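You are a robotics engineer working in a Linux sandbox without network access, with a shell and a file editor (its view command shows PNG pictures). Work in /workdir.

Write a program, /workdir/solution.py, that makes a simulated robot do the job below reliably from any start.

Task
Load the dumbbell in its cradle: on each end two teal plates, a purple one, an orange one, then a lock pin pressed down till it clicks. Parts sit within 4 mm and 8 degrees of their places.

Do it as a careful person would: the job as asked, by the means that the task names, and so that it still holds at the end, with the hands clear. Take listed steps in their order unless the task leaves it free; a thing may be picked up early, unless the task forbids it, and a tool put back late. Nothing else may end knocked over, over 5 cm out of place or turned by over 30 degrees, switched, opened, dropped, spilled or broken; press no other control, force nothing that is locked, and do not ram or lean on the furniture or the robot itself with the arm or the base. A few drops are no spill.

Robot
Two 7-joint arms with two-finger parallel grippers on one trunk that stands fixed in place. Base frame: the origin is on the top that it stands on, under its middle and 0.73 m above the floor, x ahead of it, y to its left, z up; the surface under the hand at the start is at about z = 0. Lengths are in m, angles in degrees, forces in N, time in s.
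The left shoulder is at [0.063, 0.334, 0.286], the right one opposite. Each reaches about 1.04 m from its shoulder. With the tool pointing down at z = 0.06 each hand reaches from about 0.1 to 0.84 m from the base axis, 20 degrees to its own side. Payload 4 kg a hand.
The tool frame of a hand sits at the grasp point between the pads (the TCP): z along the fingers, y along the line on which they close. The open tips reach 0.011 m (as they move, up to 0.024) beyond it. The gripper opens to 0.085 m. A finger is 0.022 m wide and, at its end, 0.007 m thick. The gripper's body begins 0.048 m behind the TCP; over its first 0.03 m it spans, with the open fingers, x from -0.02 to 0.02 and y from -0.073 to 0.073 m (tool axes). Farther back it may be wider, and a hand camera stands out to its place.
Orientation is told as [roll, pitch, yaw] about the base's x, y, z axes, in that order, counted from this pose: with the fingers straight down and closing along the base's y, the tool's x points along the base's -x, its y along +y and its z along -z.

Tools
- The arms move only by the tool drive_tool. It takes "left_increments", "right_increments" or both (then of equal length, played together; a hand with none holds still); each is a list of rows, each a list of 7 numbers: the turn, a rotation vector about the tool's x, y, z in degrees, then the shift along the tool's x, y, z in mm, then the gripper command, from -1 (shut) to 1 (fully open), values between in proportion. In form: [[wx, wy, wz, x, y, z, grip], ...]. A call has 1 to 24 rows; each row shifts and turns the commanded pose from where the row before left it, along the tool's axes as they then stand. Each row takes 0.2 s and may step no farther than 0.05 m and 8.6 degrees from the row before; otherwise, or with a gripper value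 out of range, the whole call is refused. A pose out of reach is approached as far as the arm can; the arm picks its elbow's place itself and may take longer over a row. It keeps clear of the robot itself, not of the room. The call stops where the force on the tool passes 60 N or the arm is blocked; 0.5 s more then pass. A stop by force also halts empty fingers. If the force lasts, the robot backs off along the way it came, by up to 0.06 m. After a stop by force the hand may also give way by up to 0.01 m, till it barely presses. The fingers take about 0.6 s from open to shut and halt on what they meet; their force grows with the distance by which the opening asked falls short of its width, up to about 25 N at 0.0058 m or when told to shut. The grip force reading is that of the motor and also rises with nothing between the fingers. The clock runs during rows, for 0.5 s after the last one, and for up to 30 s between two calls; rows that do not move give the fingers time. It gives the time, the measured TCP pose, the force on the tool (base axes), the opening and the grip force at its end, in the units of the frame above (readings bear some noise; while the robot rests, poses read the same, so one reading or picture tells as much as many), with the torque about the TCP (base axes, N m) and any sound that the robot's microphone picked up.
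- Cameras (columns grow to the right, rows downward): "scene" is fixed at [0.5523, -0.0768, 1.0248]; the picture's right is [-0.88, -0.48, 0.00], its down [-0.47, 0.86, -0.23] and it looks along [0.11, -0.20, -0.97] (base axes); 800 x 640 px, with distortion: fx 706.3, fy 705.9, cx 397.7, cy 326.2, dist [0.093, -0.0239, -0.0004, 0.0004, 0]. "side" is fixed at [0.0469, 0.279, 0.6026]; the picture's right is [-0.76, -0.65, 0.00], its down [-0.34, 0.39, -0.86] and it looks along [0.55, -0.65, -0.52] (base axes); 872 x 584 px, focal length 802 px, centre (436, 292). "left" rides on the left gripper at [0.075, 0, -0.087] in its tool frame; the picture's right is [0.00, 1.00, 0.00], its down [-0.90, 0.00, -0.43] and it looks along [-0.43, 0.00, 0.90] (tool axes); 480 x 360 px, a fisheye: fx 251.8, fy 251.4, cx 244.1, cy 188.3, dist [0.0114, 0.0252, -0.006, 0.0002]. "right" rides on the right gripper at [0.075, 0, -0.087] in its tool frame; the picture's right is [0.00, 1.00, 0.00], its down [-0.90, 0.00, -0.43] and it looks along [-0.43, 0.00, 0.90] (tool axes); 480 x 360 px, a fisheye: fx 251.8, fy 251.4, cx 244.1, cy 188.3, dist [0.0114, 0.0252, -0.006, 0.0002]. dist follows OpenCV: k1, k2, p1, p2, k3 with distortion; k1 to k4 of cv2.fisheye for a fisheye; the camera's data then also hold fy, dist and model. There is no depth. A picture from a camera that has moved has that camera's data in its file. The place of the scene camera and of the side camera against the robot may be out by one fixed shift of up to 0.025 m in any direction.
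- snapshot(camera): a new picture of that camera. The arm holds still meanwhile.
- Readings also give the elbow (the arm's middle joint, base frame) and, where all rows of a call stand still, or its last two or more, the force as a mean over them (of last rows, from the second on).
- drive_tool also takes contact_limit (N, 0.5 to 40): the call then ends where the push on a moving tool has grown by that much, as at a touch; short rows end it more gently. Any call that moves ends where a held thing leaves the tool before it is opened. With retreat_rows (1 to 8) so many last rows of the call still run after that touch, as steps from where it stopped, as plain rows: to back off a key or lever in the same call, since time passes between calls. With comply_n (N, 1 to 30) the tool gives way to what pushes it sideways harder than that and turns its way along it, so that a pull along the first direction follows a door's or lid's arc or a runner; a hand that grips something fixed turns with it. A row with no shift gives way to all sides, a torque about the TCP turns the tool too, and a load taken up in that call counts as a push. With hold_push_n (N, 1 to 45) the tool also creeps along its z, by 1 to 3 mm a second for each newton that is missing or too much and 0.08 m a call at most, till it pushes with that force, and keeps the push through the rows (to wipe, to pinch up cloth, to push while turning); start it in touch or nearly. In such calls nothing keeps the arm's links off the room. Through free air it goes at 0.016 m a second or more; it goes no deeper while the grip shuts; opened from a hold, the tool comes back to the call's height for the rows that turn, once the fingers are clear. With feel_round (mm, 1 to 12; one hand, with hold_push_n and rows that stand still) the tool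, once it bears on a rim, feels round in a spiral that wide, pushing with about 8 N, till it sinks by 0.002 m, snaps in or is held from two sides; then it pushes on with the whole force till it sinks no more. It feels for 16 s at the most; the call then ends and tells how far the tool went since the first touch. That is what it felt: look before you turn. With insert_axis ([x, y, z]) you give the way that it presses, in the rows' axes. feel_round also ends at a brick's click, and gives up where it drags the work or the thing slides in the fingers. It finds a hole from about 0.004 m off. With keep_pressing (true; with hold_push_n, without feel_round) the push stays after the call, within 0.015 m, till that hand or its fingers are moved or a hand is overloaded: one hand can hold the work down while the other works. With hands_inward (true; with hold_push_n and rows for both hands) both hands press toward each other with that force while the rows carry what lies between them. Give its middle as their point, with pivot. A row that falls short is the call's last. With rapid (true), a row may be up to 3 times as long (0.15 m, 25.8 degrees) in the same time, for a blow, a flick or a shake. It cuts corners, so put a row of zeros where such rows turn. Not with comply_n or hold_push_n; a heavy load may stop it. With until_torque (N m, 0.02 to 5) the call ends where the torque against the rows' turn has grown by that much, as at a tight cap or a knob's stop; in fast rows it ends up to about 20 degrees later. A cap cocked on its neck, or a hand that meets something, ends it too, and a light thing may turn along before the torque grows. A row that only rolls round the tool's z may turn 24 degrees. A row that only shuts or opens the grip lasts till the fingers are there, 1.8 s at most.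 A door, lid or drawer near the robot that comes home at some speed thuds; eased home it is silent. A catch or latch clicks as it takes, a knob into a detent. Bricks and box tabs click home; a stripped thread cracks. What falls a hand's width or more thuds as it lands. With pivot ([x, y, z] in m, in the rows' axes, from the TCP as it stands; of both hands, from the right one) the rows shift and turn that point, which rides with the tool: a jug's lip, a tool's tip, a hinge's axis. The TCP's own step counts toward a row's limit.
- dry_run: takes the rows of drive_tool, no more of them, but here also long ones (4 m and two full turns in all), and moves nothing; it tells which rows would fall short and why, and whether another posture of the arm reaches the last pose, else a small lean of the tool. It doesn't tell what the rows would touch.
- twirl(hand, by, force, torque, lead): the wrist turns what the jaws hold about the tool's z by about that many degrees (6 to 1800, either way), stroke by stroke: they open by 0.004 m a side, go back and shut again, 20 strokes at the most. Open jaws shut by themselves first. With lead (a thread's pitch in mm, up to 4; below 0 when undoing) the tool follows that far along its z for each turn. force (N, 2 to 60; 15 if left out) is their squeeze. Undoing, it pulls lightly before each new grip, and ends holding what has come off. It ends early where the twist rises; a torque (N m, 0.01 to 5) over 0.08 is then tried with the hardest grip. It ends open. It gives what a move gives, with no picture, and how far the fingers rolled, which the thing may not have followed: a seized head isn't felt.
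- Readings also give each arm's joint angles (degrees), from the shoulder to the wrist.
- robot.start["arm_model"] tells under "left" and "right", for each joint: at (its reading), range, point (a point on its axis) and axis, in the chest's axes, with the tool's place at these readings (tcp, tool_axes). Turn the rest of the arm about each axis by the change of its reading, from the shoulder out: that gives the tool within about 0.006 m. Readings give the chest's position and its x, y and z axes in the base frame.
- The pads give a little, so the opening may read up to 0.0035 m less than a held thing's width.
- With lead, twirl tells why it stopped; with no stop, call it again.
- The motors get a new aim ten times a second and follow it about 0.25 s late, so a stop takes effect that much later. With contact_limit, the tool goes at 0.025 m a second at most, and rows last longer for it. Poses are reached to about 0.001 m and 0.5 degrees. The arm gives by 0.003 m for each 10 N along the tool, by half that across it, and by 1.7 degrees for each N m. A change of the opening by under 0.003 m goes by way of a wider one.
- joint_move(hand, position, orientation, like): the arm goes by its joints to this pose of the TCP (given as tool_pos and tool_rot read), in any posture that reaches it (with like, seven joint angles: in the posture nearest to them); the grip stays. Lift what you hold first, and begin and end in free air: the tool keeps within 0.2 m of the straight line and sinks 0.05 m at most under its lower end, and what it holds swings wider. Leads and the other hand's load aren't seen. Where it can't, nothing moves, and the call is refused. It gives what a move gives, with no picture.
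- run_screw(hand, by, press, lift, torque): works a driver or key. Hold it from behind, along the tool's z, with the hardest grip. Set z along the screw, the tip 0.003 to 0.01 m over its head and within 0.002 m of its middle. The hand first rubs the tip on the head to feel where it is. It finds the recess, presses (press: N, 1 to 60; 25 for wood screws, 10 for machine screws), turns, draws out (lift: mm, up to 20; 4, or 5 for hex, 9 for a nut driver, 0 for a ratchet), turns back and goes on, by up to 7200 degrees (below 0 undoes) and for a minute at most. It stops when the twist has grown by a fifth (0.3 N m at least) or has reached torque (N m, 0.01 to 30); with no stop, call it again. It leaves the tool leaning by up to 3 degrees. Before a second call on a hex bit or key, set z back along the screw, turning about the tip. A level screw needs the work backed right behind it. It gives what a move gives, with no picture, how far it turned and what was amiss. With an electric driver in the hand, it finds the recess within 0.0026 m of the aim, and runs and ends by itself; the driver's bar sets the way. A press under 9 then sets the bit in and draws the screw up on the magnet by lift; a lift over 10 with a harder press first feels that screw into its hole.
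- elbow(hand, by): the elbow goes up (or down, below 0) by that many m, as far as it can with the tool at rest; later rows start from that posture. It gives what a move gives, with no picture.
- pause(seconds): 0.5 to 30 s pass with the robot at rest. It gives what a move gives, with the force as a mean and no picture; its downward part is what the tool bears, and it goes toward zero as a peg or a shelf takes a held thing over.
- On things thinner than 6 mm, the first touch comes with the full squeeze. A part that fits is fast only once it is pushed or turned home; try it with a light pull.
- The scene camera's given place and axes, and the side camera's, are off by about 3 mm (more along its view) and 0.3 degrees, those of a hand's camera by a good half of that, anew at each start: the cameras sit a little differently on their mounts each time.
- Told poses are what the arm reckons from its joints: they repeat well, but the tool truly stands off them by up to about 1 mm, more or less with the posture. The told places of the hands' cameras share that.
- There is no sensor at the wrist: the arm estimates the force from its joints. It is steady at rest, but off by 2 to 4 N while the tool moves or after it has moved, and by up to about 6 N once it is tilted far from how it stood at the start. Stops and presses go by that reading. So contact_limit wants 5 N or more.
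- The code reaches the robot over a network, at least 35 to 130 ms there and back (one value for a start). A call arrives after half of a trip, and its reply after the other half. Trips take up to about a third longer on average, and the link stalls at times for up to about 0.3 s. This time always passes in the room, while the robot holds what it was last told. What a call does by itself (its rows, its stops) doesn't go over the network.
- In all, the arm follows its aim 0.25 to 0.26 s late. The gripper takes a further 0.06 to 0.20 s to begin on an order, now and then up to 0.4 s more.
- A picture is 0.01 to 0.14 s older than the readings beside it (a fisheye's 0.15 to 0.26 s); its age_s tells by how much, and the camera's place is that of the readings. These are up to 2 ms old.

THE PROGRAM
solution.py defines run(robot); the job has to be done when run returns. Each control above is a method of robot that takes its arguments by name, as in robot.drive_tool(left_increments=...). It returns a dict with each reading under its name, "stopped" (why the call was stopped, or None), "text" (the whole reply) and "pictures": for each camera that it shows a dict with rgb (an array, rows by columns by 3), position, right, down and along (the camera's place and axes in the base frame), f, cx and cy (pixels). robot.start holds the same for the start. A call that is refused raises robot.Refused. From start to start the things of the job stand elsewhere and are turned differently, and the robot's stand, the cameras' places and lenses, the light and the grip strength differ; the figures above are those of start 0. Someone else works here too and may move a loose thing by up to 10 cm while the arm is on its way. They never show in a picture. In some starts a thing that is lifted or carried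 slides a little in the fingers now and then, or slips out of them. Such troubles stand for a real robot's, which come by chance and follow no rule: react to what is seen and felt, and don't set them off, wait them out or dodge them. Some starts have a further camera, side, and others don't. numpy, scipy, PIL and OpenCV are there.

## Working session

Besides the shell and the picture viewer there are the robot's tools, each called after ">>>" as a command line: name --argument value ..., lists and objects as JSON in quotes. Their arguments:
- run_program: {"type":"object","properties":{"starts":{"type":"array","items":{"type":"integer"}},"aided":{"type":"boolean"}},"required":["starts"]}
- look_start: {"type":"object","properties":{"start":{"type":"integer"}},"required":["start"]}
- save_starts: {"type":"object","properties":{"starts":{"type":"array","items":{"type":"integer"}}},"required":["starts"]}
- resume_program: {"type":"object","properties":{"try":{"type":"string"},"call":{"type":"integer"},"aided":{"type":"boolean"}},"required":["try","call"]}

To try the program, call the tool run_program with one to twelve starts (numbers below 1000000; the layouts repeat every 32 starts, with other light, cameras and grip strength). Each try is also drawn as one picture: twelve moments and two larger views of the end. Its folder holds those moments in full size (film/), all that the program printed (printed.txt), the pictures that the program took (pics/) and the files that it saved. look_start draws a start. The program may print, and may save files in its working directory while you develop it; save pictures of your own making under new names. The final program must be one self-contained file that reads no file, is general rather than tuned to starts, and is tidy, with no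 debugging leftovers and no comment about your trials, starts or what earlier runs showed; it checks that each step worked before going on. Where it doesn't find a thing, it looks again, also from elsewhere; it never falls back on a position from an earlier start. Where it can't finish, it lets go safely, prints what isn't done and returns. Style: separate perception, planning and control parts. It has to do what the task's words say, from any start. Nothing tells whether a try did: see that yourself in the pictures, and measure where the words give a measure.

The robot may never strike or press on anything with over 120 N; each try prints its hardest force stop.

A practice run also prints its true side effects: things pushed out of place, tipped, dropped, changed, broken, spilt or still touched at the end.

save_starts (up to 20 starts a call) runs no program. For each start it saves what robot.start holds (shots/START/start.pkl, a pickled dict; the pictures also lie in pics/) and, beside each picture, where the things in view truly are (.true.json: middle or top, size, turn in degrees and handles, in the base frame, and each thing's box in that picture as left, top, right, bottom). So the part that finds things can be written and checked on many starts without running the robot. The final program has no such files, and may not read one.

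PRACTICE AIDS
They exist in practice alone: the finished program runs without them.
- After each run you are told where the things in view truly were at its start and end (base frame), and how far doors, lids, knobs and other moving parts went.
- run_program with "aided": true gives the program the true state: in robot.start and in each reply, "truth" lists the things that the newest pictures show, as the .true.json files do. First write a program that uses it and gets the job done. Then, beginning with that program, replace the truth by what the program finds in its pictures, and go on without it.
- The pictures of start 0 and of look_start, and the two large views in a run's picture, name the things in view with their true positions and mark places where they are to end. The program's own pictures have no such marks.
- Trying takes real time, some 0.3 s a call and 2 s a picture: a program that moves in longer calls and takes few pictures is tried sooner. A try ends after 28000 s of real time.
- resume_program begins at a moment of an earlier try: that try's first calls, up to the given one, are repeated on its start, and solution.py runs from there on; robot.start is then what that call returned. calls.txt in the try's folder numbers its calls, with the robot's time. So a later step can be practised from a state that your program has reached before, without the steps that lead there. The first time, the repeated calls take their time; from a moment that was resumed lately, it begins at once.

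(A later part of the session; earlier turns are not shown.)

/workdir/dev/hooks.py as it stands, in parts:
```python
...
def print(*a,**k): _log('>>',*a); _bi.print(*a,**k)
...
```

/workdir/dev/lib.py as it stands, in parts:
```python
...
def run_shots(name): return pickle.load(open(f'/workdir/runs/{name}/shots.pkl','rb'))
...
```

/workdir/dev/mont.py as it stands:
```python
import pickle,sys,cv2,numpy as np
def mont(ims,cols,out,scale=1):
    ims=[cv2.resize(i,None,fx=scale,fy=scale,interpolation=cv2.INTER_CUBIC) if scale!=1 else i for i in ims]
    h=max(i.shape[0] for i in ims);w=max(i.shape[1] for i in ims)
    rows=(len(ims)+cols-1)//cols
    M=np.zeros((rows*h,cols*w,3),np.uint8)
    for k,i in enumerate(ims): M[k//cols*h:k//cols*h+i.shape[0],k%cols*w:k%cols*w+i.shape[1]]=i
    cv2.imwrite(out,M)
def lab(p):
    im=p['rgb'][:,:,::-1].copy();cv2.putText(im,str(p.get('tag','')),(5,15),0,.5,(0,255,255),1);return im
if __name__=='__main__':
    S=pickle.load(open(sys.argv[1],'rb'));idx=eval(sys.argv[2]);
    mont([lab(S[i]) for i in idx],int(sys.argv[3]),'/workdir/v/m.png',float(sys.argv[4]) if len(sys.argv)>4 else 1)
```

```bash
cd /workdir; cat src/80_job.py src/40_search.py; cat dev/lg.sh; cat dev/v11.py
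```

```text
# ======================================================================================
# The job
# ======================================================================================

IDLE_POSE = pose((0.35, 0.35, 0.38), downward(45))
SAFE_HEIGHT = 0.33
# Poses of the working hand that leave the scene camera a free view of the bench.
PARKING_POSES = [pose((0.27, -0.36, SAFE_HEIGHT), downward(90)), pose((0.30, -0.12, SAFE_HEIGHT), downward(90))]
PARKING_POSTURE = (6, -14, 10, 114, 2, 80, -86)
WORK_AREA = ((0.33, -0.7), (0.8, 0.0))
# What the hand's camera looks at, from the cradle: x, y, the tool's yaw, the slant and the distance.
WIDE_SIGHTS = [(-0.15, 0.12, 90, 22, 0.33), (0.15, 0.12, 90, 22, 0.33), (0.0, 0.10, 180, 12, 0.30),
               (0.19, 0.18, 270, 15, 0.31), (0.0, 0.16, 270, 20, 0.33), (-0.19, 0.18, 270, 15, 0.31)]
CLOSE_SIGHTS = [(-0.09, -0.04, 90, 15, 0.27), (0.09, -0.04, 90, 15, 0.27), (0.1, 0.0, 190, 35, 0.27),
                (0.08, 0.0, 260, 45, 0.27), (-0.08, 0.0, 280, 45, 0.27), (-0.1, 0.0, 310, 45, 0.27)]
SURVEY_AREA = ((-0.42, -0.2), (0.36, 0.42))
SURVEY_SHIFTS = [(0, 0, 0), (0.04, -0.05, 25), (-0.05, 0.05, -25)]
MOST_STEPS, MOST_SETBACKS = 70, 12


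class Job:
    """Looks, plans and works till the dumbbell is loaded or nothing more can be done."""

    def __init__(self, robot):
        self.robot, self.scene = robot, Scene()
        self.idle_arm, self.arm = Arm(robot, "left"), Arm(robot, "right")
        self.agenda = Agenda(self.arm.reach, self.scene)
        self.worker = Worker(self.arm, self.scene, self.agenda)
        self.shifts = itertools.cycle(SURVEY_SHIFTS)

    def _make_room(self):
        self.idle_arm.move(IDLE_POSE, step=45 * MM)

    def _take_posture(self):
        """Lifts the hand and parks it with the elbow up and the wrist in the middle of its range."""
        lifted = shifted(self.arm.aim, max(SAFE_HEIGHT - self.arm.aim[2, 3], 0) * Z)
        with contextlib.suppress(Trouble):
            self.arm.move(self.arm.reach.within(lifted))
        if self.arm.tool[2, 3] < SAFE_HEIGHT - 60 * MM:
            raise Trouble("the hand could not be lifted clear")
        self.arm.unwind(PARKING_POSES[0], PARKING_POSTURE)

    def _sight_cradle(self):
        """The cradle as the scene camera shows it, which is only roughly in its place."""
        for parking in PARKING_POSES:
            self.arm.move(parking, step=45 * MM)
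            view = View(self.robot.snapshot(camera="scene")["pictures"]["scene"], Camera())
            for frame, rating in Search([view], *WORK_AREA).candidates("cradle", *POSTURES["cradle"], 3)[:1]:
                if rating >= KIT["cradle"][1]:
                    cradle = make("cradle", frame if frame[0, 0] > 0 else turned(frame, Z, 180))
                    self.scene.leaflet_foot = leaflet_foot(view, cradle)
                    return cradle
        raise Trouble("the cradle is not in sight")

    def _survey(self):
        """Finds all the things of the job, looking again from elsewhere while one is missing."""
        known_bars = self.scene.of("bar")
        for sights in (WIDE_SIGHTS, CLOSE_SIGHTS, WIDE_SIGHTS, WIDE_SIGHTS):
            cradle = self.scene.one("cradle") if self.scene.of("cradle") else self._sight_cradle()
            planner = Planner(self.arm.reach, [cradle, *self.scene.things, *self.scene.backdrops(cradle)], MARGINS[0])
            dx, dy, twist = next(self.shifts)
            views = self.worker.look_from([(cradle.position + (x + dx, y + dy, 0), yaw + twist, slant, distance)
                                           for x, y, yaw, slant, distance in sights], planner)
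            self.scene.update(views, *(cradle.position[:2] + corner for corner in SURVEY_AREA))
            if not self.scene.missing():
                break
        if not (self.scene.of("cradle") and self.scene.of("bar")):
            raise Trouble("not found: " + ", ".join(self.scene.missing()))
        if self.scene.of("bar") != known_bars:
            if not self.scene.examine_bar(views) or Dumbbell(self.scene).roll > 15:
                self.worker.examine_bar(45)
        Dumbbell(self.scene).square_up()

    def _work(self):
        """Does steps till there is none left that a fresh survey bears out."""
        self._survey()
        surveys = 1
        while self.agenda.steps_taken < MOST_STEPS:
            if self.arm.cramped:
                self._take_posture()
            step = self.agenda.next_step()
            if step:
                self.worker.perform(step)
                surveys = self.agenda.setbacks_in_a_row = 0
                if step.thing not in self.scene.things:
                    self._survey()
            elif surveys < (len(SURVEY_SHIFTS) if self.agenda.undone() else 1):
                self._survey()
                surveys += 1
            else:
                return

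    def _succeeds(self, action):
        try:
            action()
            return True
        except (Trouble, self.robot.Refused) as trouble:
            print(f"Setback: {trouble}.")
            self.agenda.setbacks += 1
            self.agenda.setbacks_in_a_row += 1
            return False

    def run(self):
        """Returns what is not done, in words."""
        self._succeeds(self._make_room)
        self._succeeds(self._take_posture)
        while self.agenda.setbacks < MOST_SETBACKS and not self._succeeds(self._work):
            if not self._succeeds(self.worker.put_back):
                self._succeeds(self.worker.put_down)
            if self.arm.cramped and not self.worker.taken:
                self._succeeds(self._take_posture)
        self._succeeds(lambda: self.worker.travel(PARKING_POSES[0], FULL_OPENING))
        return self.agenda.undone()


def run(robot):
    undone = Job(robot).run()
    print("Not done: " + "; ".join(undone) + "." if undone else "The dumbbell is loaded and locked.")
# ======================================================================================
# Perception, part 2: searching the views for a thing that may be anywhere on the bench
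# ======================================================================================

def ring(radius, count, x=0.0):
    angles = np.arange(count) * 2 * np.pi / count
    return np.column_stack([np.full(count, x), radius * np.cos(angles), radius * np.sin(angles)])


def lattice(xs, ys, zs):
    return np.array(list(itertools.product(xs, ys, zs)), float) * MM


def border(half_x, half_y, z):
    return np.vstack([lattice(np.linspace(-half_x, half_x, 9), (-half_y, half_y), [z]),
                      lattice((-half_x, half_x), np.array([-0.5, 0.5]) * half_y, [z]).repeat(2, 0)])


def plate_pattern(colour):
    radius = PLATE_RADIUS[colour]
    return [(colour, np.vstack([ring(radius - 3 * MM, 16), ring(0.6 * radius, 6)]), 1.0),
            (colour, ring(radius + 6 * MM, 12), -0.4)]


SLEEVE_XS = (-116, -98, -80, -62, 62, 80, 98, 116)

# For each kind: points of its own frame, the material that they show, and whether it speaks
# for the thing (weight above 0) or against it. The first entry is the thing's main colour.
PATTERNS = {
    **{colour: plate_pattern(colour) for colour in PLATE_RADIUS},
    "pin": [("red", np.vstack([ring(6.5 * MM, 5, 6 * MM), ring(6.5 * MM, 5, -6 * MM)]), 0.8),
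            ("red", ring(16 * MM, 8), -0.4), ("edge", lattice((20, 25, 30), [0], [0]), 0.2)],
    "bar": [("black", lattice((-26, -13, 0, 13, 26), (-8, 0, 8), [0]), 0.55),
            ("steel", lattice((-41, 41), (-8, 0, 8), [0]), 0.3), ("black", lattice(SLEEVE_XS, (-4, 4), [0]), -0.7),
            ("edge", lattice(SLEEVE_XS, (-9.5, 9.5), [0]), 0.5), ("edge", lattice(SLEEVE_XS, (-19, 19), [0]), -0.2)],
    "cradle": [("black", np.vstack([border(93, 48, 12), lattice((-105, 105), (-7, 7), [4])]), 0.8),
               ("black", border(107, 62, 6), -0.7), ("edge", border(99, 54, 10), 0.4)],
    "rack": [("rack", border(104, 25, 10), 1.0), ("wood", border(117, 38, 8), -0.7),
             ("wood", lattice((82, 98), (-8, 8), [38]), 0.3), ("plate", lattice(RACK_SLOTS, [0], [55]), 0.3)],
    "rest": [("wood", border(50, 25, 12), 1.0), ("wood", border(64, 40, 8), -0.7)],
}


def attitudes(pitches, yaw_span, yaw_step):
    """Axes whose x points up or down by the pitches, at all yaws."""
    return np.array([turn(Z, yaw) @ turn(Y, pitch) for pitch in pitches
                     for yaw in np.arange(0, yaw_span, yaw_step if abs(pitch) < 90 else yaw_span)])


FURNITURE = ("cradle", "rack", "rest")
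# Which of its six freedoms a kind has, if not all.
FREEDOMS = {"bar": (1, 1, 1, 0, 0.5, 0.5), **dict.fromkeys(FURNITURE, (1, 1, 0, 0, 0, 1))}

# For each kind: sets of heights (mm) and attitudes to try, the likeliest set first.
POSTURES = {
    **dict.fromkeys(PLATE_RADIUS, [(range(5, 70, 10), attitudes((0, -35, 35, 90), 180, 20))]),
    "pin": [((9, 20, 33, 46, 62, 78), attitudes((0, -90, 90), 360, 20))],
    "bar": [((20, 32, 45, 60), attitudes([0], 180, 6)), ((35, 50, 65), attitudes((-20, 20), 180, 6))],
    "cradle": [([0], attitudes([0], 180, 10))],
    "rack": [([0], attitudes([0], 360, 10))],
    "rest": [([0], attitudes([0], 180, 10))],
}


class Search:
    """Rates poses by the colours that the views show at the points of a kind's pattern."""

    SHRINK = 2

    def __init__(self, views, low, high):
        self.views, self.low, self.high = views, low, high
        self.random = np.random.default_rng(0)
        self.rays, self.depths, self.known = [], [], []
        for view in views:
            rows, columns = np.mgrid[:view.rgb.shape[0]:self.SHRINK, :view.rgb.shape[1]:self.SHRINK]
            pixels = np.stack([columns, rows], -1)
            self.rays.append(view.rays(pixels.reshape(-1, 2)))
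            self.depths.append(np.where(view.covers(pixels), np.float32(9), np.float32(0)))
            for blocker in view.blockers:
                self._cover(len(self.rays) - 1, blocker)

    def _cover(self, index, thing):
        eye, rays, depth = self.views[index].eye, self.rays[index], self.depths[index].reshape(-1)
        towards = apply(thing.frame, (thing.shape.low + thing.shape.high) / 2) - eye
        radius = np.linalg.norm(thing.shape.high - thing.shape.low) / 2
        near = towards @ towards - (rays @ towards) ** 2 < radius ** 2
        depth[near] = np.minimum(depth[near], thing.cast(eye, rays[near])[0])

    def add(self, thing):
        """From now on, what lies in or behind this thing counts as unseen."""
        self.known.append(thing)
        for index in range(len(self.views)):
            self._cover(index, thing)

    def evidence(self, material, points, cell=None):
        """For each row of points: their mean likeness to the material, and the share of them in sight."""
        shape, points = points.shape[:-1], points.reshape(-1, 3)
        source = slice(None)
        if cell:
            cells = np.rint(points / cell).astype(np.int64)
            _, first, source = np.unique(cells @ [1 << 24, 1 << 12, 1], return_index=True, return_inverse=True)
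            points = cells[first] * cell
        total, count = 0, 0
        for view, depth in zip(self.views, self.depths):
            pixels = view.project(points)
            column, row = np.rint(pixels / self.SHRINK).astype(int).T
            nearest = depth[row.clip(0, depth.shape[0] - 1), column.clip(0, depth.shape[1] - 1)]
            seen = (np.linalg.norm(points - view.eye, axis=-1) < nearest + 2 * MM) & view.covers(pixels)
            total = total + ndimage.map_coordinates(view.map(material), pixels.T[::-1], order=1) * seen
            count = count + seen
        total, count = (values[source].reshape(shape).sum(-1) for values in (total, count))
        return total / np.maximum(count, 1), count / (shape[-1] * len(self.views))

    def rate(self, kind, frames, cell=None):
        score, sight = 0, None
        for material, points, weight in PATTERNS[kind]:
            placed = points @ frames[:, :3, :3].transpose(0, 2, 1) + frames[:, None, :3, 3]
            likeness, share = self.evidence(material, placed, cell)
            score, sight = score + weight * likeness, share if sight is None else sight
        return score * np.minimum(sight / 0.25, 1)

    def _seeds(self, kind, heights, most):
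        """Places at which the views agree on the kind's main colour."""
        xs, ys = (np.arange(low, high, 6 * MM) for low, high in zip(self.low, self.high))
        places = np.stack(np.meshgrid(xs, ys, np.array(heights) * MM), -1).reshape(-1, 3)
        for thing in self.known:
            if thing.kind == "rack" and kind in FURNITURE:
                places = places[(np.abs(apply(inverse(thing.frame), places)) > thing.shape.high + 20 * MM).any(1)]
        around = np.vstack([np.eye(3), -np.eye(3)]) * (16 if kind in PLATE_RADIUS else 4) * MM
        likeness, _ = self.evidence(PATTERNS[kind][0][0], np.maximum(places, [-9, -9, 9 * MM])[:, None] + around,
                                    3 * MM)
        best = np.argsort(-likeness - 0.2 * self.random.random(len(places)) * (likeness > 0.3))[:most]
        return places[best[likeness[best] > 0.3]]

    def climb(self, kind, frames, shift=6 * MM, angle=np.radians(10)):
        """Each frame moved to a better rated one nearby, and their ratings."""
        count, tries = len(frames), 40
        for scale in (1, 1, 0.6, 0.6, 0.35, 0.2):
            twists = self.random.normal(size=(count, tries, 6)) * scale * FREEDOMS.get(kind, 1)
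            twists *= self.random.random((count, tries, 6)) < 0.6
            twists[:, 0] = 0
            steps = np.tile(np.eye(4), (count, tries, 1, 1))
            steps[..., :3, :3] = Rotation.from_rotvec(twists[..., 3:].reshape(-1, 3) * angle).as_matrix(
                ).reshape(count, tries, 3, 3)
            steps[..., :3, 3] = twists[..., :3] * shift
            trials = frames[:, None] @ steps
            scores = self.rate(kind, trials.reshape(-1, 4, 4)).reshape(count, tries)
            frames = trials[np.arange(count), scores.argmax(1)]
        return frames, scores.max(1)

    def candidates(self, kind, postures, count):
        """The best rated poses that differ from each other, best first, with their ratings."""
        heights, axes = postures
        seeds = self._seeds(kind, heights, 60000 // len(axes))
        if not len(seeds):
            return []
        frames = np.tile(np.eye(4), (len(seeds), len(axes), 1, 1))
        frames[..., :3, :3], frames[..., :3, 3] = axes, seeds[:, None]
        frames = frames.reshape(-1, 4, 4)
        frames, _ = self._distinct(frames, self.rate(kind, frames, 3 * MM), 3 * count)
        return list(zip(*self._distinct(*self.climb(kind, frames), count)))

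    @staticmethod
    def _distinct(frames, scores, count):
        chosen, left = [], np.ones(len(frames), bool)
        while len(chosen) < count and left.any():
            best = np.flatnonzero(left)[scores[left].argmax()]
            chosen.append(best)
            left &= np.linalg.norm(frames[:, :3, 3] - frames[best, :3, 3], axis=1) > 16 * MM
        return frames[chosen], scores[chosen]
#!/bin/bash
# compact log: lg.sh RUN [from] [to]
grep -v "^  \[[0-9]*\] shot" /workdir/runs/$1/log.txt | awk '!/^  \[[0-9]+\] drive/ || /stopped|lick|ound|hold_push/' | sed -E "s/q \[[^]]*\]//; s/the commanded pose now lies.*got//; s/the force on the tool changed by as much as was asked/CONTACT/; s/\(right hand\)//; s/    confirm/ c/; s/, /,/g" | cut -c1-${W:-200} | sed -n "${2:-1},${3:-9999}p"
# v11.py RUN:shot[:x,y,z(mm)[:H]] ... raw crops round a point (default cradle)
exec(open('/workdir/dev/lib.py').read())
ims=[]
for a in sys.argv[1:]:
    f=a.split(':');S=run_shots(f[0]);p=S[int(f[1])];v=view_of(p) if p['cam']=='right' else View(p,Camera())
    c=v.project(np.array([[float(x) for x in f[2].split(',')]])*MM)[0];H=int(f[3]) if len(f)>3 else 80
    h,w=v.rgb.shape[:2];x0,y0=int(np.clip(c[0]-H,0,w-2*H)),int(np.clip(c[1]-H,0,h-2*H))
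    im=cv2.resize((255*(img(v)/255.)**.7).astype(np.uint8)[y0:y0+2*H,x0:x0+2*H],(330,330),interpolation=cv2.INTER_CUBIC);cv2.putText(im,f[0][-7:]+':'+f[1],(5,15),0,.5,(0,0,255),1);ims.append(im)
ims+=[0*ims[0]]*(-len(ims)%4 if len(ims)>4 else 0)
cv2.imwrite('/workdir/v/a.png',np.vstack([np.hstack(ims[i:i+4]) for i in range(0,len(ims),4)]))
```

```bash
cd /workdir; W=170 dev/lg.sh 021_start17 | wc -l; W=170 dev/lg.sh 021_start17 | grep -n "STEP\|>>\|SURVEY" | tail -50
```

```text
412
82:STEP Haul rack [750.4,-229.9,-0.0]  cpu 26
87:STEP Transfer teal [801.7,-213.5,54.5] -> bar y287 l11|y270 l0 short 21 cost 2.5 cpu 26
97:STEP Stroke teal [634.5,-415.8,58.0]  cpu 27
102:STEP Transfer purple [347.0,-240.0,44.6] -> bar y264 l10|y270 l0 short 21 cost 0.0 cpu 27
112:STEP Stroke purple [437.0,-415.6,58.0]  cpu 28
117:STEP Transfer purple [715.9,-239.6,44.6] -> bar y288 l0|y270 l0 short 22 cost 0.0 cpu 28
127:STEP Stroke purple [643.5,-415.8,58.0]  cpu 29
132:STEP Transfer orange [256.4,-230.2,37.6] -> bar y265 l30|y270 l0 short 20 cost 0.0 cpu 29
142:STEP Stroke orange [429.3,-415.5,58.0]  cpu 30
147:STEP Transfer orange [756.1,-227.6,37.5] -> bar y296 l10|y270 l0 short 21 cost 0.0 cpu 30
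158:STEP Stroke orange [652.5,-415.8,58.0]  cpu 31
163:STEP Transfer pin [736.9,-375.8,9.0] -> rack y270 l30|y279 l60 short 14 cost 0.0 cpu 32
173:STEP Transfer pin [636.3,-285.6,46.1] -> bar y249 l0|y195 l0 short 3 cost 0.5 cpu 34
183:>> Setback: the pin is not where it should be.
193:SURVEY missing [] cradle [540,-416,0]  | rack [716,-246,0]  | rack [347,-237,0]  | teal [467,-416,58]  | teal [599,-416,58]  | teal [479,-416,58]  | teal [611,-416,58]  |
194:STEP Stroke pin [433.2,-415.6,77.4]  cpu 37
197:>> Setback: the fingers met something on their way down.
206:SURVEY missing ['pin'] cradle [540,-416,0]  | rack [717,-247,0]  | rack [346,-237,0]  | teal [467,-416,58]  | teal [600,-416,58]  | teal [479,-416,58]  | teal [611,-416,5
214:SURVEY missing ['pin'] cradle [540,-416,0]  | rack [717,-247,0]  | rack [347,-238,0]  | teal [467,-416,58]  | teal [599,-416,58]  | teal [479,-416,58]  | teal [611,-416,5
223:SURVEY missing ['pin'] cradle [540,-416,0]  | rack [716,-247,0]  | rack [346,-237,0]  | teal [467,-416,58]  | teal [599,-416,58]  | teal [479,-416,58]  | teal [611,-416,5
232:SURVEY missing ['pin'] cradle [540,-416,0]  | rack [716,-246,0]  | rack [347,-237,0]  | teal [467,-416,58]  | teal [599,-416,58]  | teal [479,-416,58]  | teal [611,-416,5
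233:STEP Haul rack [716.5,-246.4,-0.0]  cpu 52
238:STEP Transfer pin [436.3,-244.9,46.0] -> bar y265 l7|y195 l7 short 0 cost 0.5 cpu 53
242:>> Setback: the pin is not in the fingers as it should be.
251:SURVEY missing ['pin'] cradle [540,-416,0]  | rack [750,-229,0]  | rack [347,-237,0]  | teal [467,-416,58]  | teal [599,-416,58]  | teal [479,-416,58]  | teal [611,-416,5
259:SURVEY missing [] cradle [540,-416,0]  | rack [750,-229,0]  | rack [348,-237,0]  | teal [467,-416,58]  | teal [599,-416,58]  | teal [479,-416,58]  | teal [611,-416,58]  |
260:STEP Transfer pin [436.5,-243.7,46.0] -> bar y160 l7|y195 l7 short 0 cost 0.5 cpu 63
270:STEP Stroke pin [432.9,-415.9,82.1]  cpu 72
275:STEP Transfer pin [448.3,-248.3,51.7] -> bench y284 l34|y59 l56 short 4 cost 0.0 cpu 90
277:>> Setback: the pin is not where it should be.
287:SURVEY missing [] cradle [540,-416,0]  | rack [750,-229,0]  | rack [347,-237,0]  | teal [467,-416,58]  | teal [599,-416,58]  | teal [479,-416,58]  | teal [611,-416,58]  |
288:STEP Transfer pin [425.0,-412.5,89.5] -> bar y165 l11|y195 l0 short 1 cost 1.5 cpu 96
290:>> Setback: the pin is not where it should be.
300:SURVEY missing [] cradle [540,-416,0]  | rack [750,-229,0]  | rack [347,-237,0]  | teal [467,-416,58]  | teal [599,-416,58]  | teal [479,-416,58]  | teal [611,-416,58]  |
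301:STEP Transfer pin [431.2,-415.1,89.5] -> rack y31 l16|y266 l7 short 0 cost 0.5 cpu 100
304:>> Setback: the fingers did not close on the pin.
314:SURVEY missing ['pin'] cradle [540,-416,0]  | rack [750,-229,0]  | rack [347,-238,0]  | teal [467,-416,58]  | teal [600,-416,58]  | teal [479,-416,58]  | teal [611,-416,5
322:SURVEY missing ['pin'] cradle [540,-416,0]  | rack [750,-229,0]  | rack [347,-238,0]  | teal [466,-415,58]  | teal [599,-416,58]  | teal [478,-415,58]  | teal [611,-416,5
331:SURVEY missing ['pin'] cradle [540,-416,0]  | rack [750,-229,0]  | rack [347,-237,0]  | teal [467,-416,58]  | teal [599,-416,58]  | teal [479,-416,58]  | teal [611,-416,5
340:SURVEY missing ['pin'] cradle [540,-416,0]  | rack [750,-229,0]  | rack [347,-237,0]  | teal [467,-416,58]  | teal [599,-416,58]  | teal [479,-416,58]  | teal [611,-416,5
349:SURVEY missing ['pin'] cradle [540,-416,0]  | rack [750,-229,0]  | rack [347,-237,0]  | teal [467,-416,58]  | teal [599,-416,58]  | teal [479,-416,58]  | teal [611,-416,5
357:SURVEY missing ['pin'] cradle [540,-416,0]  | rack [750,-229,0]  | rack [347,-237,0]  | teal [467,-416,58]  | teal [599,-416,58]  | teal [479,-416,58]  | teal [611,-416,5
366:SURVEY missing ['pin'] cradle [540,-416,0]  | rack [750,-229,0]  | rack [347,-237,0]  | teal [467,-416,58]  | teal [599,-416,58]  | teal [479,-416,58]  | teal [611,-416,5
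375:SURVEY missing ['pin'] cradle [540,-416,0]  | rack [750,-229,0]  | rack [347,-237,0]  | teal [467,-416,58]  | teal [599,-416,58]  | teal [479,-416,58]  | teal [611,-416,5
384:SURVEY missing ['pin'] cradle [540,-416,0]  | rack [750,-229,0]  | rack [347,-237,0]  | teal [467,-416,58]  | teal [599,-416,58]  | teal [479,-416,58]  | teal [611,-416,5
392:SURVEY missing ['pin'] cradle [540,-416,0]  | rack [750,-229,0]  | rack [347,-237,0]  | teal [467,-416,58]  | teal [600,-416,58]  | teal [479,-416,58]  | teal [611,-416,5
401:SURVEY missing ['pin'] cradle [540,-416,0]  | rack [750,-229,0]  | rack [347,-237,0]  | teal [467,-416,58]  | teal [600,-416,58]  | teal [479,-416,58]  | teal [611,-416,5
410:SURVEY missing ['pin'] cradle [540,-416,0]  | rack [750,-229,0]  | rack [347,-237,0]  | teal [467,-416,58]  | teal [599,-416,58]  | teal [479,-416,58]  | teal [611,-416,5
411:>> Not done: the far end is not locked.
412:>> real 1802 s,cpu 139 s
```

```bash
cd /workdir; cat dev/trace.py; cat dev/hooks.py; cat dev/lib.py
```

```text
def _wrap(cls,name,before=None,after=None):
    f=getattr(cls,name)
    def g(self,*a,**k):
        c=before(self,*a,**k) if before else None
        r=f(self,*a,**k)
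        if after: after(self,r,c,*a,**k)
        return r
    setattr(cls,name,g)
def _mm(v): return np.round(np.asarray(v)*1e3,1).tolist()
_KINDS={'large weight plate':'teal','medium weight plate':'purple','small weight plate':'orange','dumbbell bar':'bar','lock pin':'pin','bar rest':'rest','plate rack':'rack'}
def _err(t):
    T=_SHOTS[-1].get('truth') if _SHOTS else None
    c=[x for x in T or [] if _KINDS.get(x['name'])==t.kind]
    if not c: return ''
    m=t.position+{'pin':.013*t.axis,'rest':.0185*Z,'rack':.019*Z}.get(t.kind,0)
    x=min(c,key=lambda x:np.linalg.norm(m-x['centre']))
    return 'err %s tilt %s'%(_mm(m-x['centre']),x['tilt'])
def _ydesc(r,t): return 'y%.0f l%.0f'%(r._lean_and_yaw(t)[1],lean_of(t))
def _b_perform(self,step):
    t=step[0];d=''
    if isinstance(step,Transfer):
        p=step.placement;d='-> %s %s|%s short %.0f cost %.1f'%(p.berth.host.kind,_ydesc(self.reach,t.frame@step.grasp.stance),_ydesc(self.reach,p.berth.frame(p.seat)@step.grasp.hold),p.short*1e3,step.grasp.cost)
    _log('STEP',type(step).__name__,t.kind,_mm(t.position),d,'cpu %.0f'%_tm.process_time())
    _NOTES.append(('step',len(_SHOTS),[(x.kind,x.frame.copy()) for x in self.scene.things],self.arm.camera.correction.copy(),list(self.agenda.rack_homes)))
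_wrap(Worker,'perform',_b_perform)
def _b_confirm(self,t,views,*a,**k):
    _NOTES.append(('confirm',len(_SHOTS),[(x.kind,x.frame.copy()) for x in self.things],views[0].camera.correction.copy(),self.things.index(t)));return t.frame.copy()
def _a_confirm(self,r,c,t,views,*a,**k):
    sh,L=agreement(t,views,self.without(t))
    _log('    confirm',t.kind,r,'a%.2f/%.0f'%(sh,L),'moved',_mm(t.position-c[:3,3]),'%.1fdeg'%separation(c,t.frame)[1],_err(t))
_wrap(Scene,'confirm',_b_confirm,_a_confirm)
def _a_update(self,r,c,views,*a):
    _log('SURVEY missing',self.missing(),' | '.join('%s %s %s'%(t.kind,np.round(t.position*1e3).astype(int).tolist(),('ax%s'%t.axis.round(2).tolist()) if t.kind in('pin','bar') else '') for t in self.things),'cpu %.0f'%_tm.process_time())
    _NOTES.append(('survey',len(_SHOTS),[(x.kind,x.frame.copy()) for x in self.things],views[0].camera.correction.copy(),len(views)))
_wrap(Scene,'update',None,_a_update)
_wrap(Scene,'examine_bar',None,lambda self,r,c,*a:_log('    examine_bar',r,'roll %.0f'%Dumbbell(self).roll,'offset',_mm(Dumbbell(self).offset),_err(self.one('bar'))))
_wrap(Arm,'feel',None,lambda self,r,c,*a,**k:_log('    feel short %.1f'%(r*1e3)))
MOST_SETBACKS=16

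# ---- dev hooks ----
import pickle as _pk, time as _tm, builtins as _bi, traceback as _tb
_SHOTS=[]; _LOG=[]; _NOTES=[]
def _log(*a):
    _LOG.append(' '.join(str(x) for x in a))
    try:
        with open('log.txt','a') as f: f.write(_LOG[-1]+'\n')
    except Exception: pass
def print(*a,**k): _log('>>',*a); _bi.print(*a,**k)
class _Spy:
    def __init__(s,r):
        s._r=r; s.start=r.start; s.Refused=r.Refused; s.state=r.start; s.n=0
        if 'arm_model' not in r.start: s.start['arm_model']=_pk.load(open('/workdir/shots/0/start.pkl','rb'))['arm_model']
    def __getattr__(s,name):
        f=getattr(s._r,name)
        def g(**k):
            r=f(**k); s.n+=1
            if name=='snapshot':
                p=dict(r['pictures'][k['camera']]);p['cam']=k['camera'];p['tag']='%d:%d'%(len(_SHOTS),s.n)
                p['state']={a:b for a,b in s.state.items() if a not in('pictures','arm_model')};p['truth']=r.get('truth')
                _SHOTS.append(p); _log('  [%d] shot %d %s'%(s.n,len(_SHOTS)-1,k['camera']))
            elif name!='dry_run':
                s.state=r; h='left' if 'left_increments' in k or k.get('hand')=='left' else 'right'
                o={a:b for a,b in k.items() if 'incr' not in a}
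                known=('time_s','left','right','chest')
                extra=[l for l in r['text'].split('\n') if not l.startswith(known)]
                more={a:b for a,b in r.items() if not a.startswith(known+('stopped','text','pictures','truth'))}
                _log('  [%d] %s'%(s.n,name[:5]),len(k.get(h+'_increments',[])),o or '','t',r['time_s'],np.round(np.array(r[h+'_tool_pos'])*1e3,1).tolist(),r[h+'_tool_rot'],'F',r[h+'_wrist_force'],'gap',round(r[h+'_finger_gap']*1e3,1),r[h+'_finger_force'],'q',[round(q) for q in r[h+'_joint angles']],*extra,more or '')
            return r
        return g
import os as _os
if _os.path.exists('/workdir/dev/trace.py'): exec(open('/workdir/dev/trace.py').read())
_run=run
def run(robot):
    t=_tm.time()
    try: _run(_Spy(robot))
    except Exception:
        _log(_tb.format_exc()); _bi.print(_tb.format_exc()[-500:])
    finally:
        _pk.dump(_SHOTS,open('shots.pkl','wb')); _pk.dump(_NOTES,open('notes.pkl','wb')); print('real %.0f s, cpu %.0f s'%(_tm.time()-t,_tm.process_time()))
import sys,glob,pickle,json,os
sys.path.insert(0,'/workdir/dev')
for f in sorted(glob.glob('/workdir/src/*.py')):
    exec(compile(open(f).read(),f,'exec'))
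from mont import mont
from cam import load,truth
def tool_of(st,h='right'):
    return pose(st[h+'_tool_pos'],Rotation.from_euler('xyz',st[h+'_tool_rot'],degrees=True).as_matrix()@np.diag([-1.,1,-1]))
def shots(run): return pickle.load(open(glob.glob(f'/workdir/runs/{run}*/shots.pkl')[0],'rb'))
def img(v,s=1):
    im=np.clip(v.rgb[:,:,::-1]*190,0,255).astype(np.uint8)
    return cv2.resize(im,None,fx=s,fy=s,interpolation=cv2.INTER_CUBIC) if s!=1 else im.copy()
def dots(im,px,s,col,r=1):
    for p in px:
        if np.all(np.abs(p)<1e4): cv2.circle(im,tuple(np.round(((p+.5)*s-.5)*16).astype(int).tolist()),int(r*16),col,-1,cv2.LINE_AA,4)
def wire(im,v,t,s,col=(0,255,0),hide=True):
    for so in t.shape.solids:
        if len(so.normals)<14: P=so._along_edges(slice(None),1.5*MM)[0]
        else: P=so.outline(apply(inverse(t.frame),v.eye),1.5*MM)[0]
        P=apply(t.frame,P)
        if hide and len(P): P=P[v.sees(P,[t])]
        dots(im,v.project(P),s,col,.7)
    for sp in t.shape.spots:
        dots(im,v.project(apply(t.frame,sp.outline(apply(inverse(t.frame),v.eye),MM)[0])),s,(0,255,255),.7)
def orthov(v,frame,x0,x1,y0,y1,res=.2,grid=10):
    xs=np.arange(x0,x1,res);ys=np.arange(y1,y0,-res);A,B=np.meshgrid(xs,ys)
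    px=v.project(apply(frame,np.stack([A,B,0*A],-1)*MM)).astype(np.float32)
    im=cv2.remap(img(v),px,None,cv2.INTER_CUBIC)
    im=(255*(im/255.)**.7).astype(np.uint8)
    o=im.copy()
    for g in np.arange(np.ceil(x0/grid)*grid,x1,grid):
        c=int(round((g-x0)/res));o[:,min(c,o.shape[1]-1)]=(0,255,0)
    for g in np.arange(np.ceil(y0/grid)*grid,y1,grid):
        r=int(round((y1-g)/res));o[min(r,o.shape[0]-1)]=(0,255,0)
    im=cv2.addWeighted(im,.7,o,.3,0)
    for g in np.arange(np.ceil(x0/grid)*grid,x1,grid): cv2.putText(im,'%d'%g,(int((g-x0)/res)-8,10),0,.35,(0,255,255))
    for g in np.arange(np.ceil(y0/grid)*grid,y1,grid): cv2.putText(im,'%d'%g,(0,int((y1-g)/res)+3),0,.35,(0,255,255))
    return im
def run_shots(name): return pickle.load(open(f'/workdir/runs/{name}/shots.pkl','rb'))
def hand_views(S,cam=None):
    cam=cam or Camera()
    return [View(p,cam,[Thing('gripper',gripper_shape(round(p['state']['right_finger_gap']*1e3)),tool_of(p['state']))]) for p in S if p['cam']=='right']
KINDS={'large weight plate':'teal','medium weight plate':'purple','small weight plate':'orange','dumbbell bar':'bar','lock pin':'pin','bar rest':'rest','plate rack':'rack'}
def centre_of(t):
    return t.position+{'pin':.013*t.axis,'rest':.0185*Z,'rack':.019*Z}.get(t.kind,0)
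def err_to(t,T):
    c=[x for x in T if KINDS.get(x['name'])==t.kind]
    if not c: return np.full(3,np.nan),None
    x=min(c,key=lambda x:np.linalg.norm(centre_of(t)-x['centre']));return (centre_of(t)-x['centre'])*1e3,x
def notes(name): return pickle.load(open(f'/workdir/runs/{name}/notes.pkl','rb'))
def view_of(p,corr=None):
    cam=Camera()
    if corr is not None: cam.correction=corr.copy()
    return View(p,cam,[Thing('gripper',gripper_shape(round(p['state']['right_finger_gap']*1e3)),tool_of(p['state']))])
def scene_of(L):
    sc=Scene();sc.things=[make(k,f.copy()) for k,f in L];return sc
def show(v,things,others,s=2,reach=4,im=None):
    im=img(v,s) if im is None else im
    for t in things:
        o=Outline(t,v,others,reach)
        dots(im,o.pixels,s,(0,255,0),.9);dots(im,o.pixels[~o.found],s,(0,0,255),1.1);dots(im,o.targets[o.found],s,(255,0,255),.7)
    return im
def true_foot(s,sc):
    c=sc.one('cradle').frame;L=[x for x in truth(s%32) if 'leaflet' in x['name']][0]
    F=inverse(c)@pose(L['centre'],turn(Z,L['yaw']));F=F if F[0,0]>0 else turned(F,Z,180)
    F=F@pose([0,L['size'][1]/2+.005,-F[2,3]]);sc.leaflet_foot=F@pose([-F[0,3]/F[0,0],0,0])
```

```bash
cd /workdir; W=230 dev/lg.sh 021_start17 172 200; echo ...;  W=230 dev/lg.sh 021_start17 236 244; echo ...; W=230 dev/lg.sh 021_start17 260 305 | grep -v "^ c \(rack\|teal\|purple\|orange\|rest\|bar\)"; grep -n "shot" runs/021_start17/log.txt | awk -F: '$1>455 && $1<560' | tr '\n' ' '
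```

```text
 c pin True a0.92/26 moved [0.7,0.2,0.1] 0.0deg err [1.3,-4.6,-25.9] tilt 180
STEP Transfer pin [636.3,-285.6,46.1] -> bar y249 l0|y195 l0 short 3 cost 0.5 cpu 34
 c pin True a0.92/38 moved [-1.3,3.3,-0.0] 0.1deg err [-0.0,-1.3,-26.0] tilt 180
    feel short -0.0
 c pin True a0.77/34 moved [0.2,0.0,0.4] 1.5deg err [-0.8,-1.8,-25.5] tilt 180
 c rack True a0.82/258 moved [-1.3,2.5,-0.0] 0.2deg err [0.6,-1.7,-0.0] tilt 0
 c pin True a0.72/28 moved [-0.0,-0.2,0.1] 0.3deg err [-0.4,-0.4,-26.5] tilt 178
 c bar True a0.92/54 moved [0.1,-0.2,-0.0] 0.0deg err [-0.3,-0.8,0.0] tilt 0
    feel short -1.3
 c bar True a0.82/25 moved [0.0,0.1,0.0] 0.0deg err [-0.3,-0.7,0.0] tilt 0
 c pin False a0.09/35 moved [0.0,0.0,0.0] 0.0deg err [-1.8,3.5,-14.3] tilt 169
>> Setback: the pin is not where it should be.
  [341] elbow 0 {'hand': 'right','by': 0.2} t 587.5 [742.8,-266.1,199.3] [4.7,8.5,-64.2] F [-0.4,-1.1,0.3] gap 85.3 0.0  
 c bar True a0.79/281 moved [0.0,-0.1,0.0] 0.0deg err [-0.3,-0.7,0.0] tilt 0
 c orange True a0.88/58 moved [-0.1,0.0,0.0] 0.1deg err [-0.3,-0.6,0.0] tilt 90
 c pin True a0.50/68 moved [0.0,-0.0,-11.3] 45.0deg err [-1.8,3.4,-25.6] tilt 169
 c orange True a0.72/102 moved [-0.3,-0.0,-0.0] 0.0deg err [0.1,-0.9,0.0] tilt 90
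 c rack True a0.86/945 moved [-0.2,0.3,-0.0] 0.1deg err [0.4,-1.4,-0.0] tilt 0
 c rack True a0.87/596 moved [-0.7,1.1,-0.0] 0.0deg err [0.5,-1.3,-0.0] tilt 0
 c rest True a0.83/637 moved [0.1,0.2,-0.0] 0.2deg err [-0.3,-1.3,-0.5] tilt 0
 c pin True a0.95/85 moved [-0.8,1.5,-0.1] 0.1deg err [0.6,-0.4,-0.1] tilt 0
SURVEY missing [] cradle [540,-416,0]  | rack [716,-246,0]  | rack [347,-237,0]  | teal [467,-416,58]  | teal [599,-416,58]  | teal [479,-416,58]  | teal [611,-416,58]  | purple [621,-416,58]  | purple [457,-416,58]  | orange [448
STEP Stroke pin [433.2,-415.6,77.4]  cpu 37
  [353] drive 15 {'contact_limit': 10} t 606.5 [430.1,-420.8,134.6] [-8.1,0.4,-179.9] F [-1.5,-0.2,2.8] gap 0.0 27.4  stopped in row 15 : CONTACT;  
    feel short 12.7
>> Setback: the fingers met something on their way down.
 c bar True a0.75/122 moved [0.2,0.1,0.0] 0.0deg err [-0.1,-0.7,0.0] tilt 0
 c orange True a0.84/64 moved [-0.4,-0.0,-0.0] 0.1deg err [-0.5,-0.5,-0.0] tilt 90
 c pin False a0.00/45 moved [0.0,0.0,0.0] 0.0deg err [-2.6,-171.5,31.4] tilt 0
...
    feel short 0.0
 c rack True a0.96/203 moved [0.1,0.8,-0.0] 0.3deg err [0.0,-1.6,-0.0] tilt 0
STEP Transfer pin [436.3,-244.9,46.0] -> bar y265 l7|y195 l7 short 0 cost 0.5 cpu 53
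 c pin True a1.00/38 moved [0.2,-0.2,0.0] 0.1deg err [0.6,-1.1,0.0] tilt 0
    feel short -1.1
 c pin True a1.00/37 moved [0.3,0.2,-28.9] 0.6deg err [0.7,-1.6,-0.0] tilt 0
>> Setback: the pin is not in the fingers as it should be.
  [478] elbow 0 {'hand': 'right','by': 0.2} t 796.5 [730.1,-213.5,216.1] [0.1,10.6,-89.8] F [-1.1,-1.1,1.1] gap 85.3 0.0  
 c bar True a0.82/268 moved [-0.2,0.1,0.0] 0.0deg err [-0.4,-0.8,0.0] tilt 0
...
STEP Transfer pin [436.5,-243.7,46.0] -> bar y160 l7|y195 l7 short 0 cost 0.5 cpu 63
 c pin True a1.00/21 moved [-0.5,-0.2,-0.0] 0.0deg err [0.1,-0.8,-0.0] tilt 0
    feel short -0.3
 c pin True a1.00/22 moved [-0.0,0.1,0.5] 0.0deg err [-1.0,-0.7,-0.3] tilt 0
 c pin True a0.89/33 moved [0.1,-0.1,0.1] 0.1deg err [-0.5,-0.3,-0.0] tilt 0
    feel short -0.1
 c pin True a0.65/31 moved [-0.0,0.0,-6.8] 75.0deg err [-1.1,-0.9,-6.9] tilt 1
STEP Stroke pin [432.9,-415.9,82.1]  cpu 72
    feel short -1.0
    feel short 2.9
 c pin True a0.83/29 moved [0.0,-0.0,-0.2] 0.1deg err [-1.1,-0.8,-0.2] tilt 0
STEP Transfer pin [448.3,-248.3,51.7] -> bench y284 l34|y59 l56 short 4 cost 0.0 cpu 90
 c pin False a0.01/43 moved [0.0,0.0,0.0] 0.0deg err [14.0,165.2,0.6] tilt 0
>> Setback: the pin is not where it should be.
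  [544] elbow 0 {'hand': 'right','by': 0.2} t 936.8 [689.0,-165.7,201.0] [0.0,10.6,-115.1] F [-0.3,-1.5,1.1] gap 85.3 0.1  
 c pin True a0.96/45 moved [0.0,-0.1,0.5] 0.1deg err [-0.7,-0.7,0.3] tilt 0
 c pin False a0.07/136 moved [0.0,0.0,0.0] 0.0deg err [14.0,165.2,0.6] tilt 0
SURVEY missing [] cradle [540,-416,0]  | rack [750,-229,0]  | rack [347,-237,0]  | teal [467,-416,58]  | teal [599,-416,58]  | teal [479,-416,58]  | teal [611,-416,58]  | purple [622,-416,58]  | purple [457,-416,58]  | orange [447
STEP Transfer pin [425.0,-412.5,89.5] -> bar y165 l11|y195 l0 short 1 cost 1.5 cpu 96
 c pin False a0.00/27 moved [0.0,0.0,0.0] 0.0deg err [-6.7,1.2,12.8] tilt 0
>> Setback: the pin is not where it should be.
  [571] elbow 0 {'hand': 'right','by': 0.2} t 977.8 [729.9,-213.7,200.1] [0.0,10.7,-90.1] F [-0.7,-1.2,1.6] gap 85.3 0.1  
 c pin True a0.90/33 moved [-0.0,0.1,-0.5] 0.1deg err [-0.9,-0.7,-0.2] tilt 0
 c pin True a0.53/38 moved [6.1,-2.6,0.0] 0.0deg err [-0.6,-1.4,12.8] tilt 0
SURVEY missing [] cradle [540,-416,0]  | rack [750,-229,0]  | rack [347,-237,0]  | teal [467,-416,58]  | teal [599,-416,58]  | teal [479,-416,58]  | teal [611,-416,58]  | purple [621,-416,58]  | purple [457,-416,58]  | orange [447
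STEP Transfer pin [431.2,-415.1,89.5] -> rack y31 l16|y266 l7 short 0 cost 0.5 cpu 100
 c pin True a0.92/38 moved [-5.3,-1.9,-0.0] 0.1deg err [-5.9,-3.3,12.7] tilt 0
    feel short -0.7
>> Setback: the fingers did not close on the pin.
  [603] elbow 0 {'hand': 'right','by': 0.2} t 1027.4 [743.2,-266.6,198.8] [4.7,8.8,-64.1] F [-1.8,-0.1,2.5] gap 85.3 0.1  
462:  [302] shot 66 right 470:  [307] shot 67 right 476:  [311] shot 68 right 482:  [315] shot 69 right 489:  [320] shot 70 right 497:  [325] shot 71 right 505:  [330] shot 72 right 509:  [334] shot 73 right 513:  [338] shot 74 right 518:  [343] shot 75 right 522:  [347] shot 76 right 525:  [350] shot 77 right 546:  [359] shot 78 right 550:  [363] shot 79 right 553:  [366] shot 80 right 557:  [370] shot 81 right 
```

```bash
cd /workdir; export OMP_NUM_THREADS=1 OPENBLAS_NUM_THREADS=1; W=230 dev/lg.sh 021_start17 163 172; grep -n "SURVEY" runs/021_start17/log.txt | head -3 | sed -E 's/.*\| bar/bar/'; sed -n 436,470p runs/021_start17/log.txt | grep -n shot | tr '\n' ' '; python3 - <<'E'
exec(open('/workdir/dev/lib.py').read())
S=run_shots('021_start17')
for k in range(0,73):
    T=[x for x in S[k]['truth'] or [] if x['name']=='lock pin']
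    if k<8 or k>60: print(k,S[k]['cam'],[(np.round(np.array(x['centre'])*1e3).tolist(),x['tilt'],x.get('yaw')) for x in T])
E
```

```text
STEP Transfer pin [736.9,-375.8,9.0] -> rack y270 l30|y279 l60 short 14 cost 0.0 cpu 32
  [290] elbow 0 {'hand': 'right','by': 0.2} t 506.1 [736.7,-413.7,135.2] [1.0,29.8,-89.3] F [-0.4,-3.3,2.5] gap 32.8 0.1  
 c pin True a0.77/46 moved [0.5,0.5,-0.0] 0.3deg err [0.4,25.7,0.0] tilt 91
    feel short -1.4
 c pin True a0.49/43 moved [-0.0,-1.1,-3.2] 0.3deg err [-0.8,25.5,-5.1] tilt 91
  [300] elbow 0 {'hand': 'right','by': 0.2} t 524.2 [630.1,-260.1,93.4] [-0.3,-59.6,-80.6] F [-3.0,-1.4,0.5] gap 17.7 34.1  
 c pin True a0.48/35 moved [-0.0,-0.0,2.9] 1.5deg err [0.4,-2.7,-23.6] tilt 178
 c rack True a0.79/300 moved [1.1,-2.5,0.0] 0.1deg err [1.8,-4.2,-0.0] tilt 0
    feel short 0.8
 c pin True a0.92/26 moved [0.7,0.2,0.1] 0.0deg err [1.3,-4.6,-25.9] tilt 180
bar [545, -270, 25] ax[0.09, 0.99, -0.1] | rest [538, -306, 0]  | pin [392, -342, 34] ax[-0.0, 0.0, -1.0] | pin [611, -384, 22] ax[-0.73, 0.68, -0.07] cpu 14
bar [539, -416, 59] ax[1.0, -0.0, 0.0] | rest [538, -306, 0]  | pin [437, -244, 46] ax[-0.0, 0.0, -1.0] | pin [433, -416, 77] ax[-0.0, 0.0, -1.0] cpu 37
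bar [539, -416, 59] ax[1.0, -0.0, 0.0] | rest [538, -306, 0]  | pin [436, -245, 46] ax[0.0, 0.0, -1.0] cpu 41
7:  [288] shot 63 right 14:  [292] shot 64 right 20:  [296] shot 65 right 27:  [302] shot 66 right 35:  [307] shot 67 right 0 scene [([392.0, -341.0, 21.0], 0, -137.0), ([621.0, -391.0, 21.0], 91, -129.0)]
1 right [([392.0, -341.0, 21.0], 0, -137.0), ([621.0, -391.0, 21.0], 91, -129.0)]
2 right [([392.0, -341.0, 21.0], 0, -137.0), ([621.0, -391.0, 21.0], 91, -129.0)]
3 right [([392.0, -341.0, 21.0], 0, -137.0), ([621.0, -391.0, 21.0], 91, -129.0)]
4 right [([392.0, -341.0, 21.0], 0, -137.0), ([621.0, -391.0, 21.0], 91, -129.0)]
5 right [([392.0, -341.0, 21.0], 0, -137.0), ([621.0, -391.0, 21.0], 91, -129.0)]
6 right [([392.0, -341.0, 21.0], 0, -137.0), ([621.0, -391.0, 21.0], 91, -129.0)]
7 right [([392.0, -341.0, 21.0], 0, -137.0), ([621.0, -391.0, 21.0], 91, -129.0)]
61 right [([436.0, -244.0, 33.0], 0, -152.0), ([737.0, -388.0, 9.0], 91, -178.0)]
62 right [([436.0, -244.0, 33.0], 0, -152.0), ([737.0, -388.0, 9.0], 91, -178.0)]
63 right [([436.0, -244.0, 33.0], 0, -152.0), ([737.0, -388.0, 9.0], 91, -178.0)]
64 right [([436.0, -244.0, 33.0], 0, -152.0), ([737.0, -388.0, 9.0], 91, -178.0)]
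65 right [([436.0, -244.0, 33.0], 0, -152.0), ([738.0, -389.0, 40.0], 91, -178.0)]
66 right [([436.0, -244.0, 33.0], 0, -152.0), ([633.0, -278.0, 104.0], 178, -147.0)]
67 right [([436.0, -244.0, 33.0], 0, -152.0), ([635.0, -281.0, 59.0], 180, -144.0)]
68 right [([436.0, -244.0, 33.0], 0, -152.0), ([635.0, -281.0, 59.0], 180, -144.0)]
69 right [([436.0, -244.0, 33.0], 0, -152.0), ([635.0, -281.0, 89.0], 180, -144.0)]
70 right [([436.0, -244.0, 33.0], 0, -152.0), ([434.0, -415.0, 136.0], 178, 162.0)]
71 right [([436.0, -244.0, 33.0], 0, -152.0), ([435.0, -419.0, 90.0], 169, 165.0)]
72 right [([436.0, -244.0, 33.0], 0, -152.0), ([435.0, -419.0, 90.0], 169, 165.0)]
```

```bash
cd /workdir; export OMP_NUM_THREADS=1 OPENBLAS_NUM_THREADS=1; W=200 dev/lg.sh 021_start17 1 40 | grep -v "^ c \(rack\|teal\|purple\|orange\|rest\|bar\)"; python3 - <<'E'
exec(open('/workdir/dev/lib.py').read())
S=run_shots('021_start17')
last=None
for k in range(0,66):
    T=[x for x in S[k]['truth'] or [] if x['name']=='lock pin']
    d=[(np.round(np.array(x['centre'])*1e3).tolist(),x['tilt'],x.get('yaw')) for x in T]
    if d!=last: print(k,S[k]['cam'],d)
    last=d
E
```

```text
  [2] joint 0 {'hand': 'right','position': [0.27,-0.36,0.33],'orientation': [0.0,0.0,89.99999999991],'like': [6,-14,10,114,2,80,-86]} t 7.1 [270.1,-359.5,330.2] [0.0,0.1,89.8] F [0.5,-1.5,1.5] gap 85.
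  [17] elbow 0 {'hand': 'right','by': 0.2} t 26.2 [710.4,-227.5,200.3] [0.0,10.4,-90.1] F [-0.5,-1.9,2.3] gap 85.3 0.1  
SURVEY missing [] cradle [540,-416,0]  | rack [750,-229,0]  | rack [346,-237,0]  | teal [301,-233,54]  | teal [707,-243,54]  | teal [391,-241,54]  | teal [835,-200,54]  | purple [750,-228,45]  | purpl
    examine_bar False roll 6 offset [5.4,146.4,-33.9] err [0.4,-0.7,0.1] tilt 5
    examine_bar True roll 6 offset [5.5,146.7,-33.0] err [0.5,-0.5,1.0] tilt 5
STEP Transfer pin [391.6,-341.8,33.9] -> rack y255 l7|y236 l7 short 15 cost 0.0 cpu 15
 c pin True a0.95/43 moved [0.6,-0.6,-0.0] 0.1deg err [0.2,-1.4,-0.1] tilt 0
    feel short -0.9
 c pin True a0.97/39 moved [0.5,-0.1,1.5] 0.1deg err [-0.5,-1.0,0.7] tilt 1
 c pin True a0.81/37 moved [0.2,-0.1,0.7] 0.2deg err [0.2,-1.7,0.1] tilt 0
    feel short -0.8
 c pin True a1.00/37 moved [0.4,-0.4,0.0] 0.1deg err [0.5,-0.6,0.0] tilt 0
STEP Transfer pin [611.0,-383.7,21.9] -> bench y227 l4|y180 l0 short 0 cost 6.0 cpu 17
 c pin True a0.85/42 moved [0.2,0.5,-0.0] 1.8deg err [-19.6,16.3,-0.0] tilt 91
    feel short -1.3
 c pin True a0.80/25 moved [-0.1,-0.1,-0.2] 0.0deg err [-19.2,16.9,-0.8] tilt 91
 c pin True a0.81/25 moved [-0.1,0.0,0.9] 0.0deg err [0.1,25.7,2.4] tilt 88
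  [57] drive 10 {'contact_limit': 8} t 100.5 [746.0,-376.3,38.5] [-0.1,0.1,-179.9] F [-1.8,-0.9,3.6] gap 15.9 34.4  stopped in row 10 : CONTACT;  
    feel short 5.0
 c pin True a0.77/46 moved [-3.0,0.7,0.0] 0.2deg err [-0.2,25.2,-0.0] tilt 91
STEP Transfer bar [545.5,-269.5,26.0] -> cradle y265 l11|y180 l12 short 0 cost 1.5 cpu 17
    feel short -1.6
  [74] drive 11 {'contact_limit': 8} t 128.7 [548.7,-412.2,74.9] [11.6,-0.7,179.9] F [-2.3,-1.3,-0.3] gap 26.7 33.5  stopped in row 11 : CONTACT;  
    feel short 3.8
    examine_bar True roll 1 offset [1.1,0.5,1.0] err [-0.1,-0.6,1.0] tilt 0
STEP Transfer teal [391.3,-240.7,54.5] -> bar y265 l0|y270 l0 short 19 cost 0.0 cpu 19
    feel short -0.5
  [96] drive 20 {'contact_limit': 15} t 164.8 [416.8,-415.5,97.0] [-0.1,0.1,-89.8] F [-0.3,-1.1,-2.9] gap 11.6 34.1  stopped in row 9 : CONTACT;  
0 scene [([392.0, -341.0, 21.0], 0, -137.0), ([621.0, -391.0, 21.0], 91, -129.0)]
9 right [([393.0, -341.0, 51.0], 1, -137.0), ([621.0, -391.0, 21.0], 91, -129.0)]
10 right [([436.0, -243.0, 78.0], 0, -156.0), ([621.0, -391.0, 21.0], 91, -129.0)]
11 right [([436.0, -244.0, 33.0], 0, -152.0), ([621.0, -391.0, 21.0], 91, -129.0)]
13 right [([436.0, -244.0, 33.0], 0, -152.0), ([621.0, -392.0, 51.0], 91, -129.0)]
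14 right [([436.0, -244.0, 33.0], 0, -152.0), ([740.0, -389.0, 45.0], 88, -178.0)]
15 right [([436.0, -244.0, 33.0], 0, -152.0), ([737.0, -388.0, 9.0], 91, -178.0)]
65 right [([436.0, -244.0, 33.0], 0, -152.0), ([738.0, -389.0, 40.0], 91, -178.0)]
```

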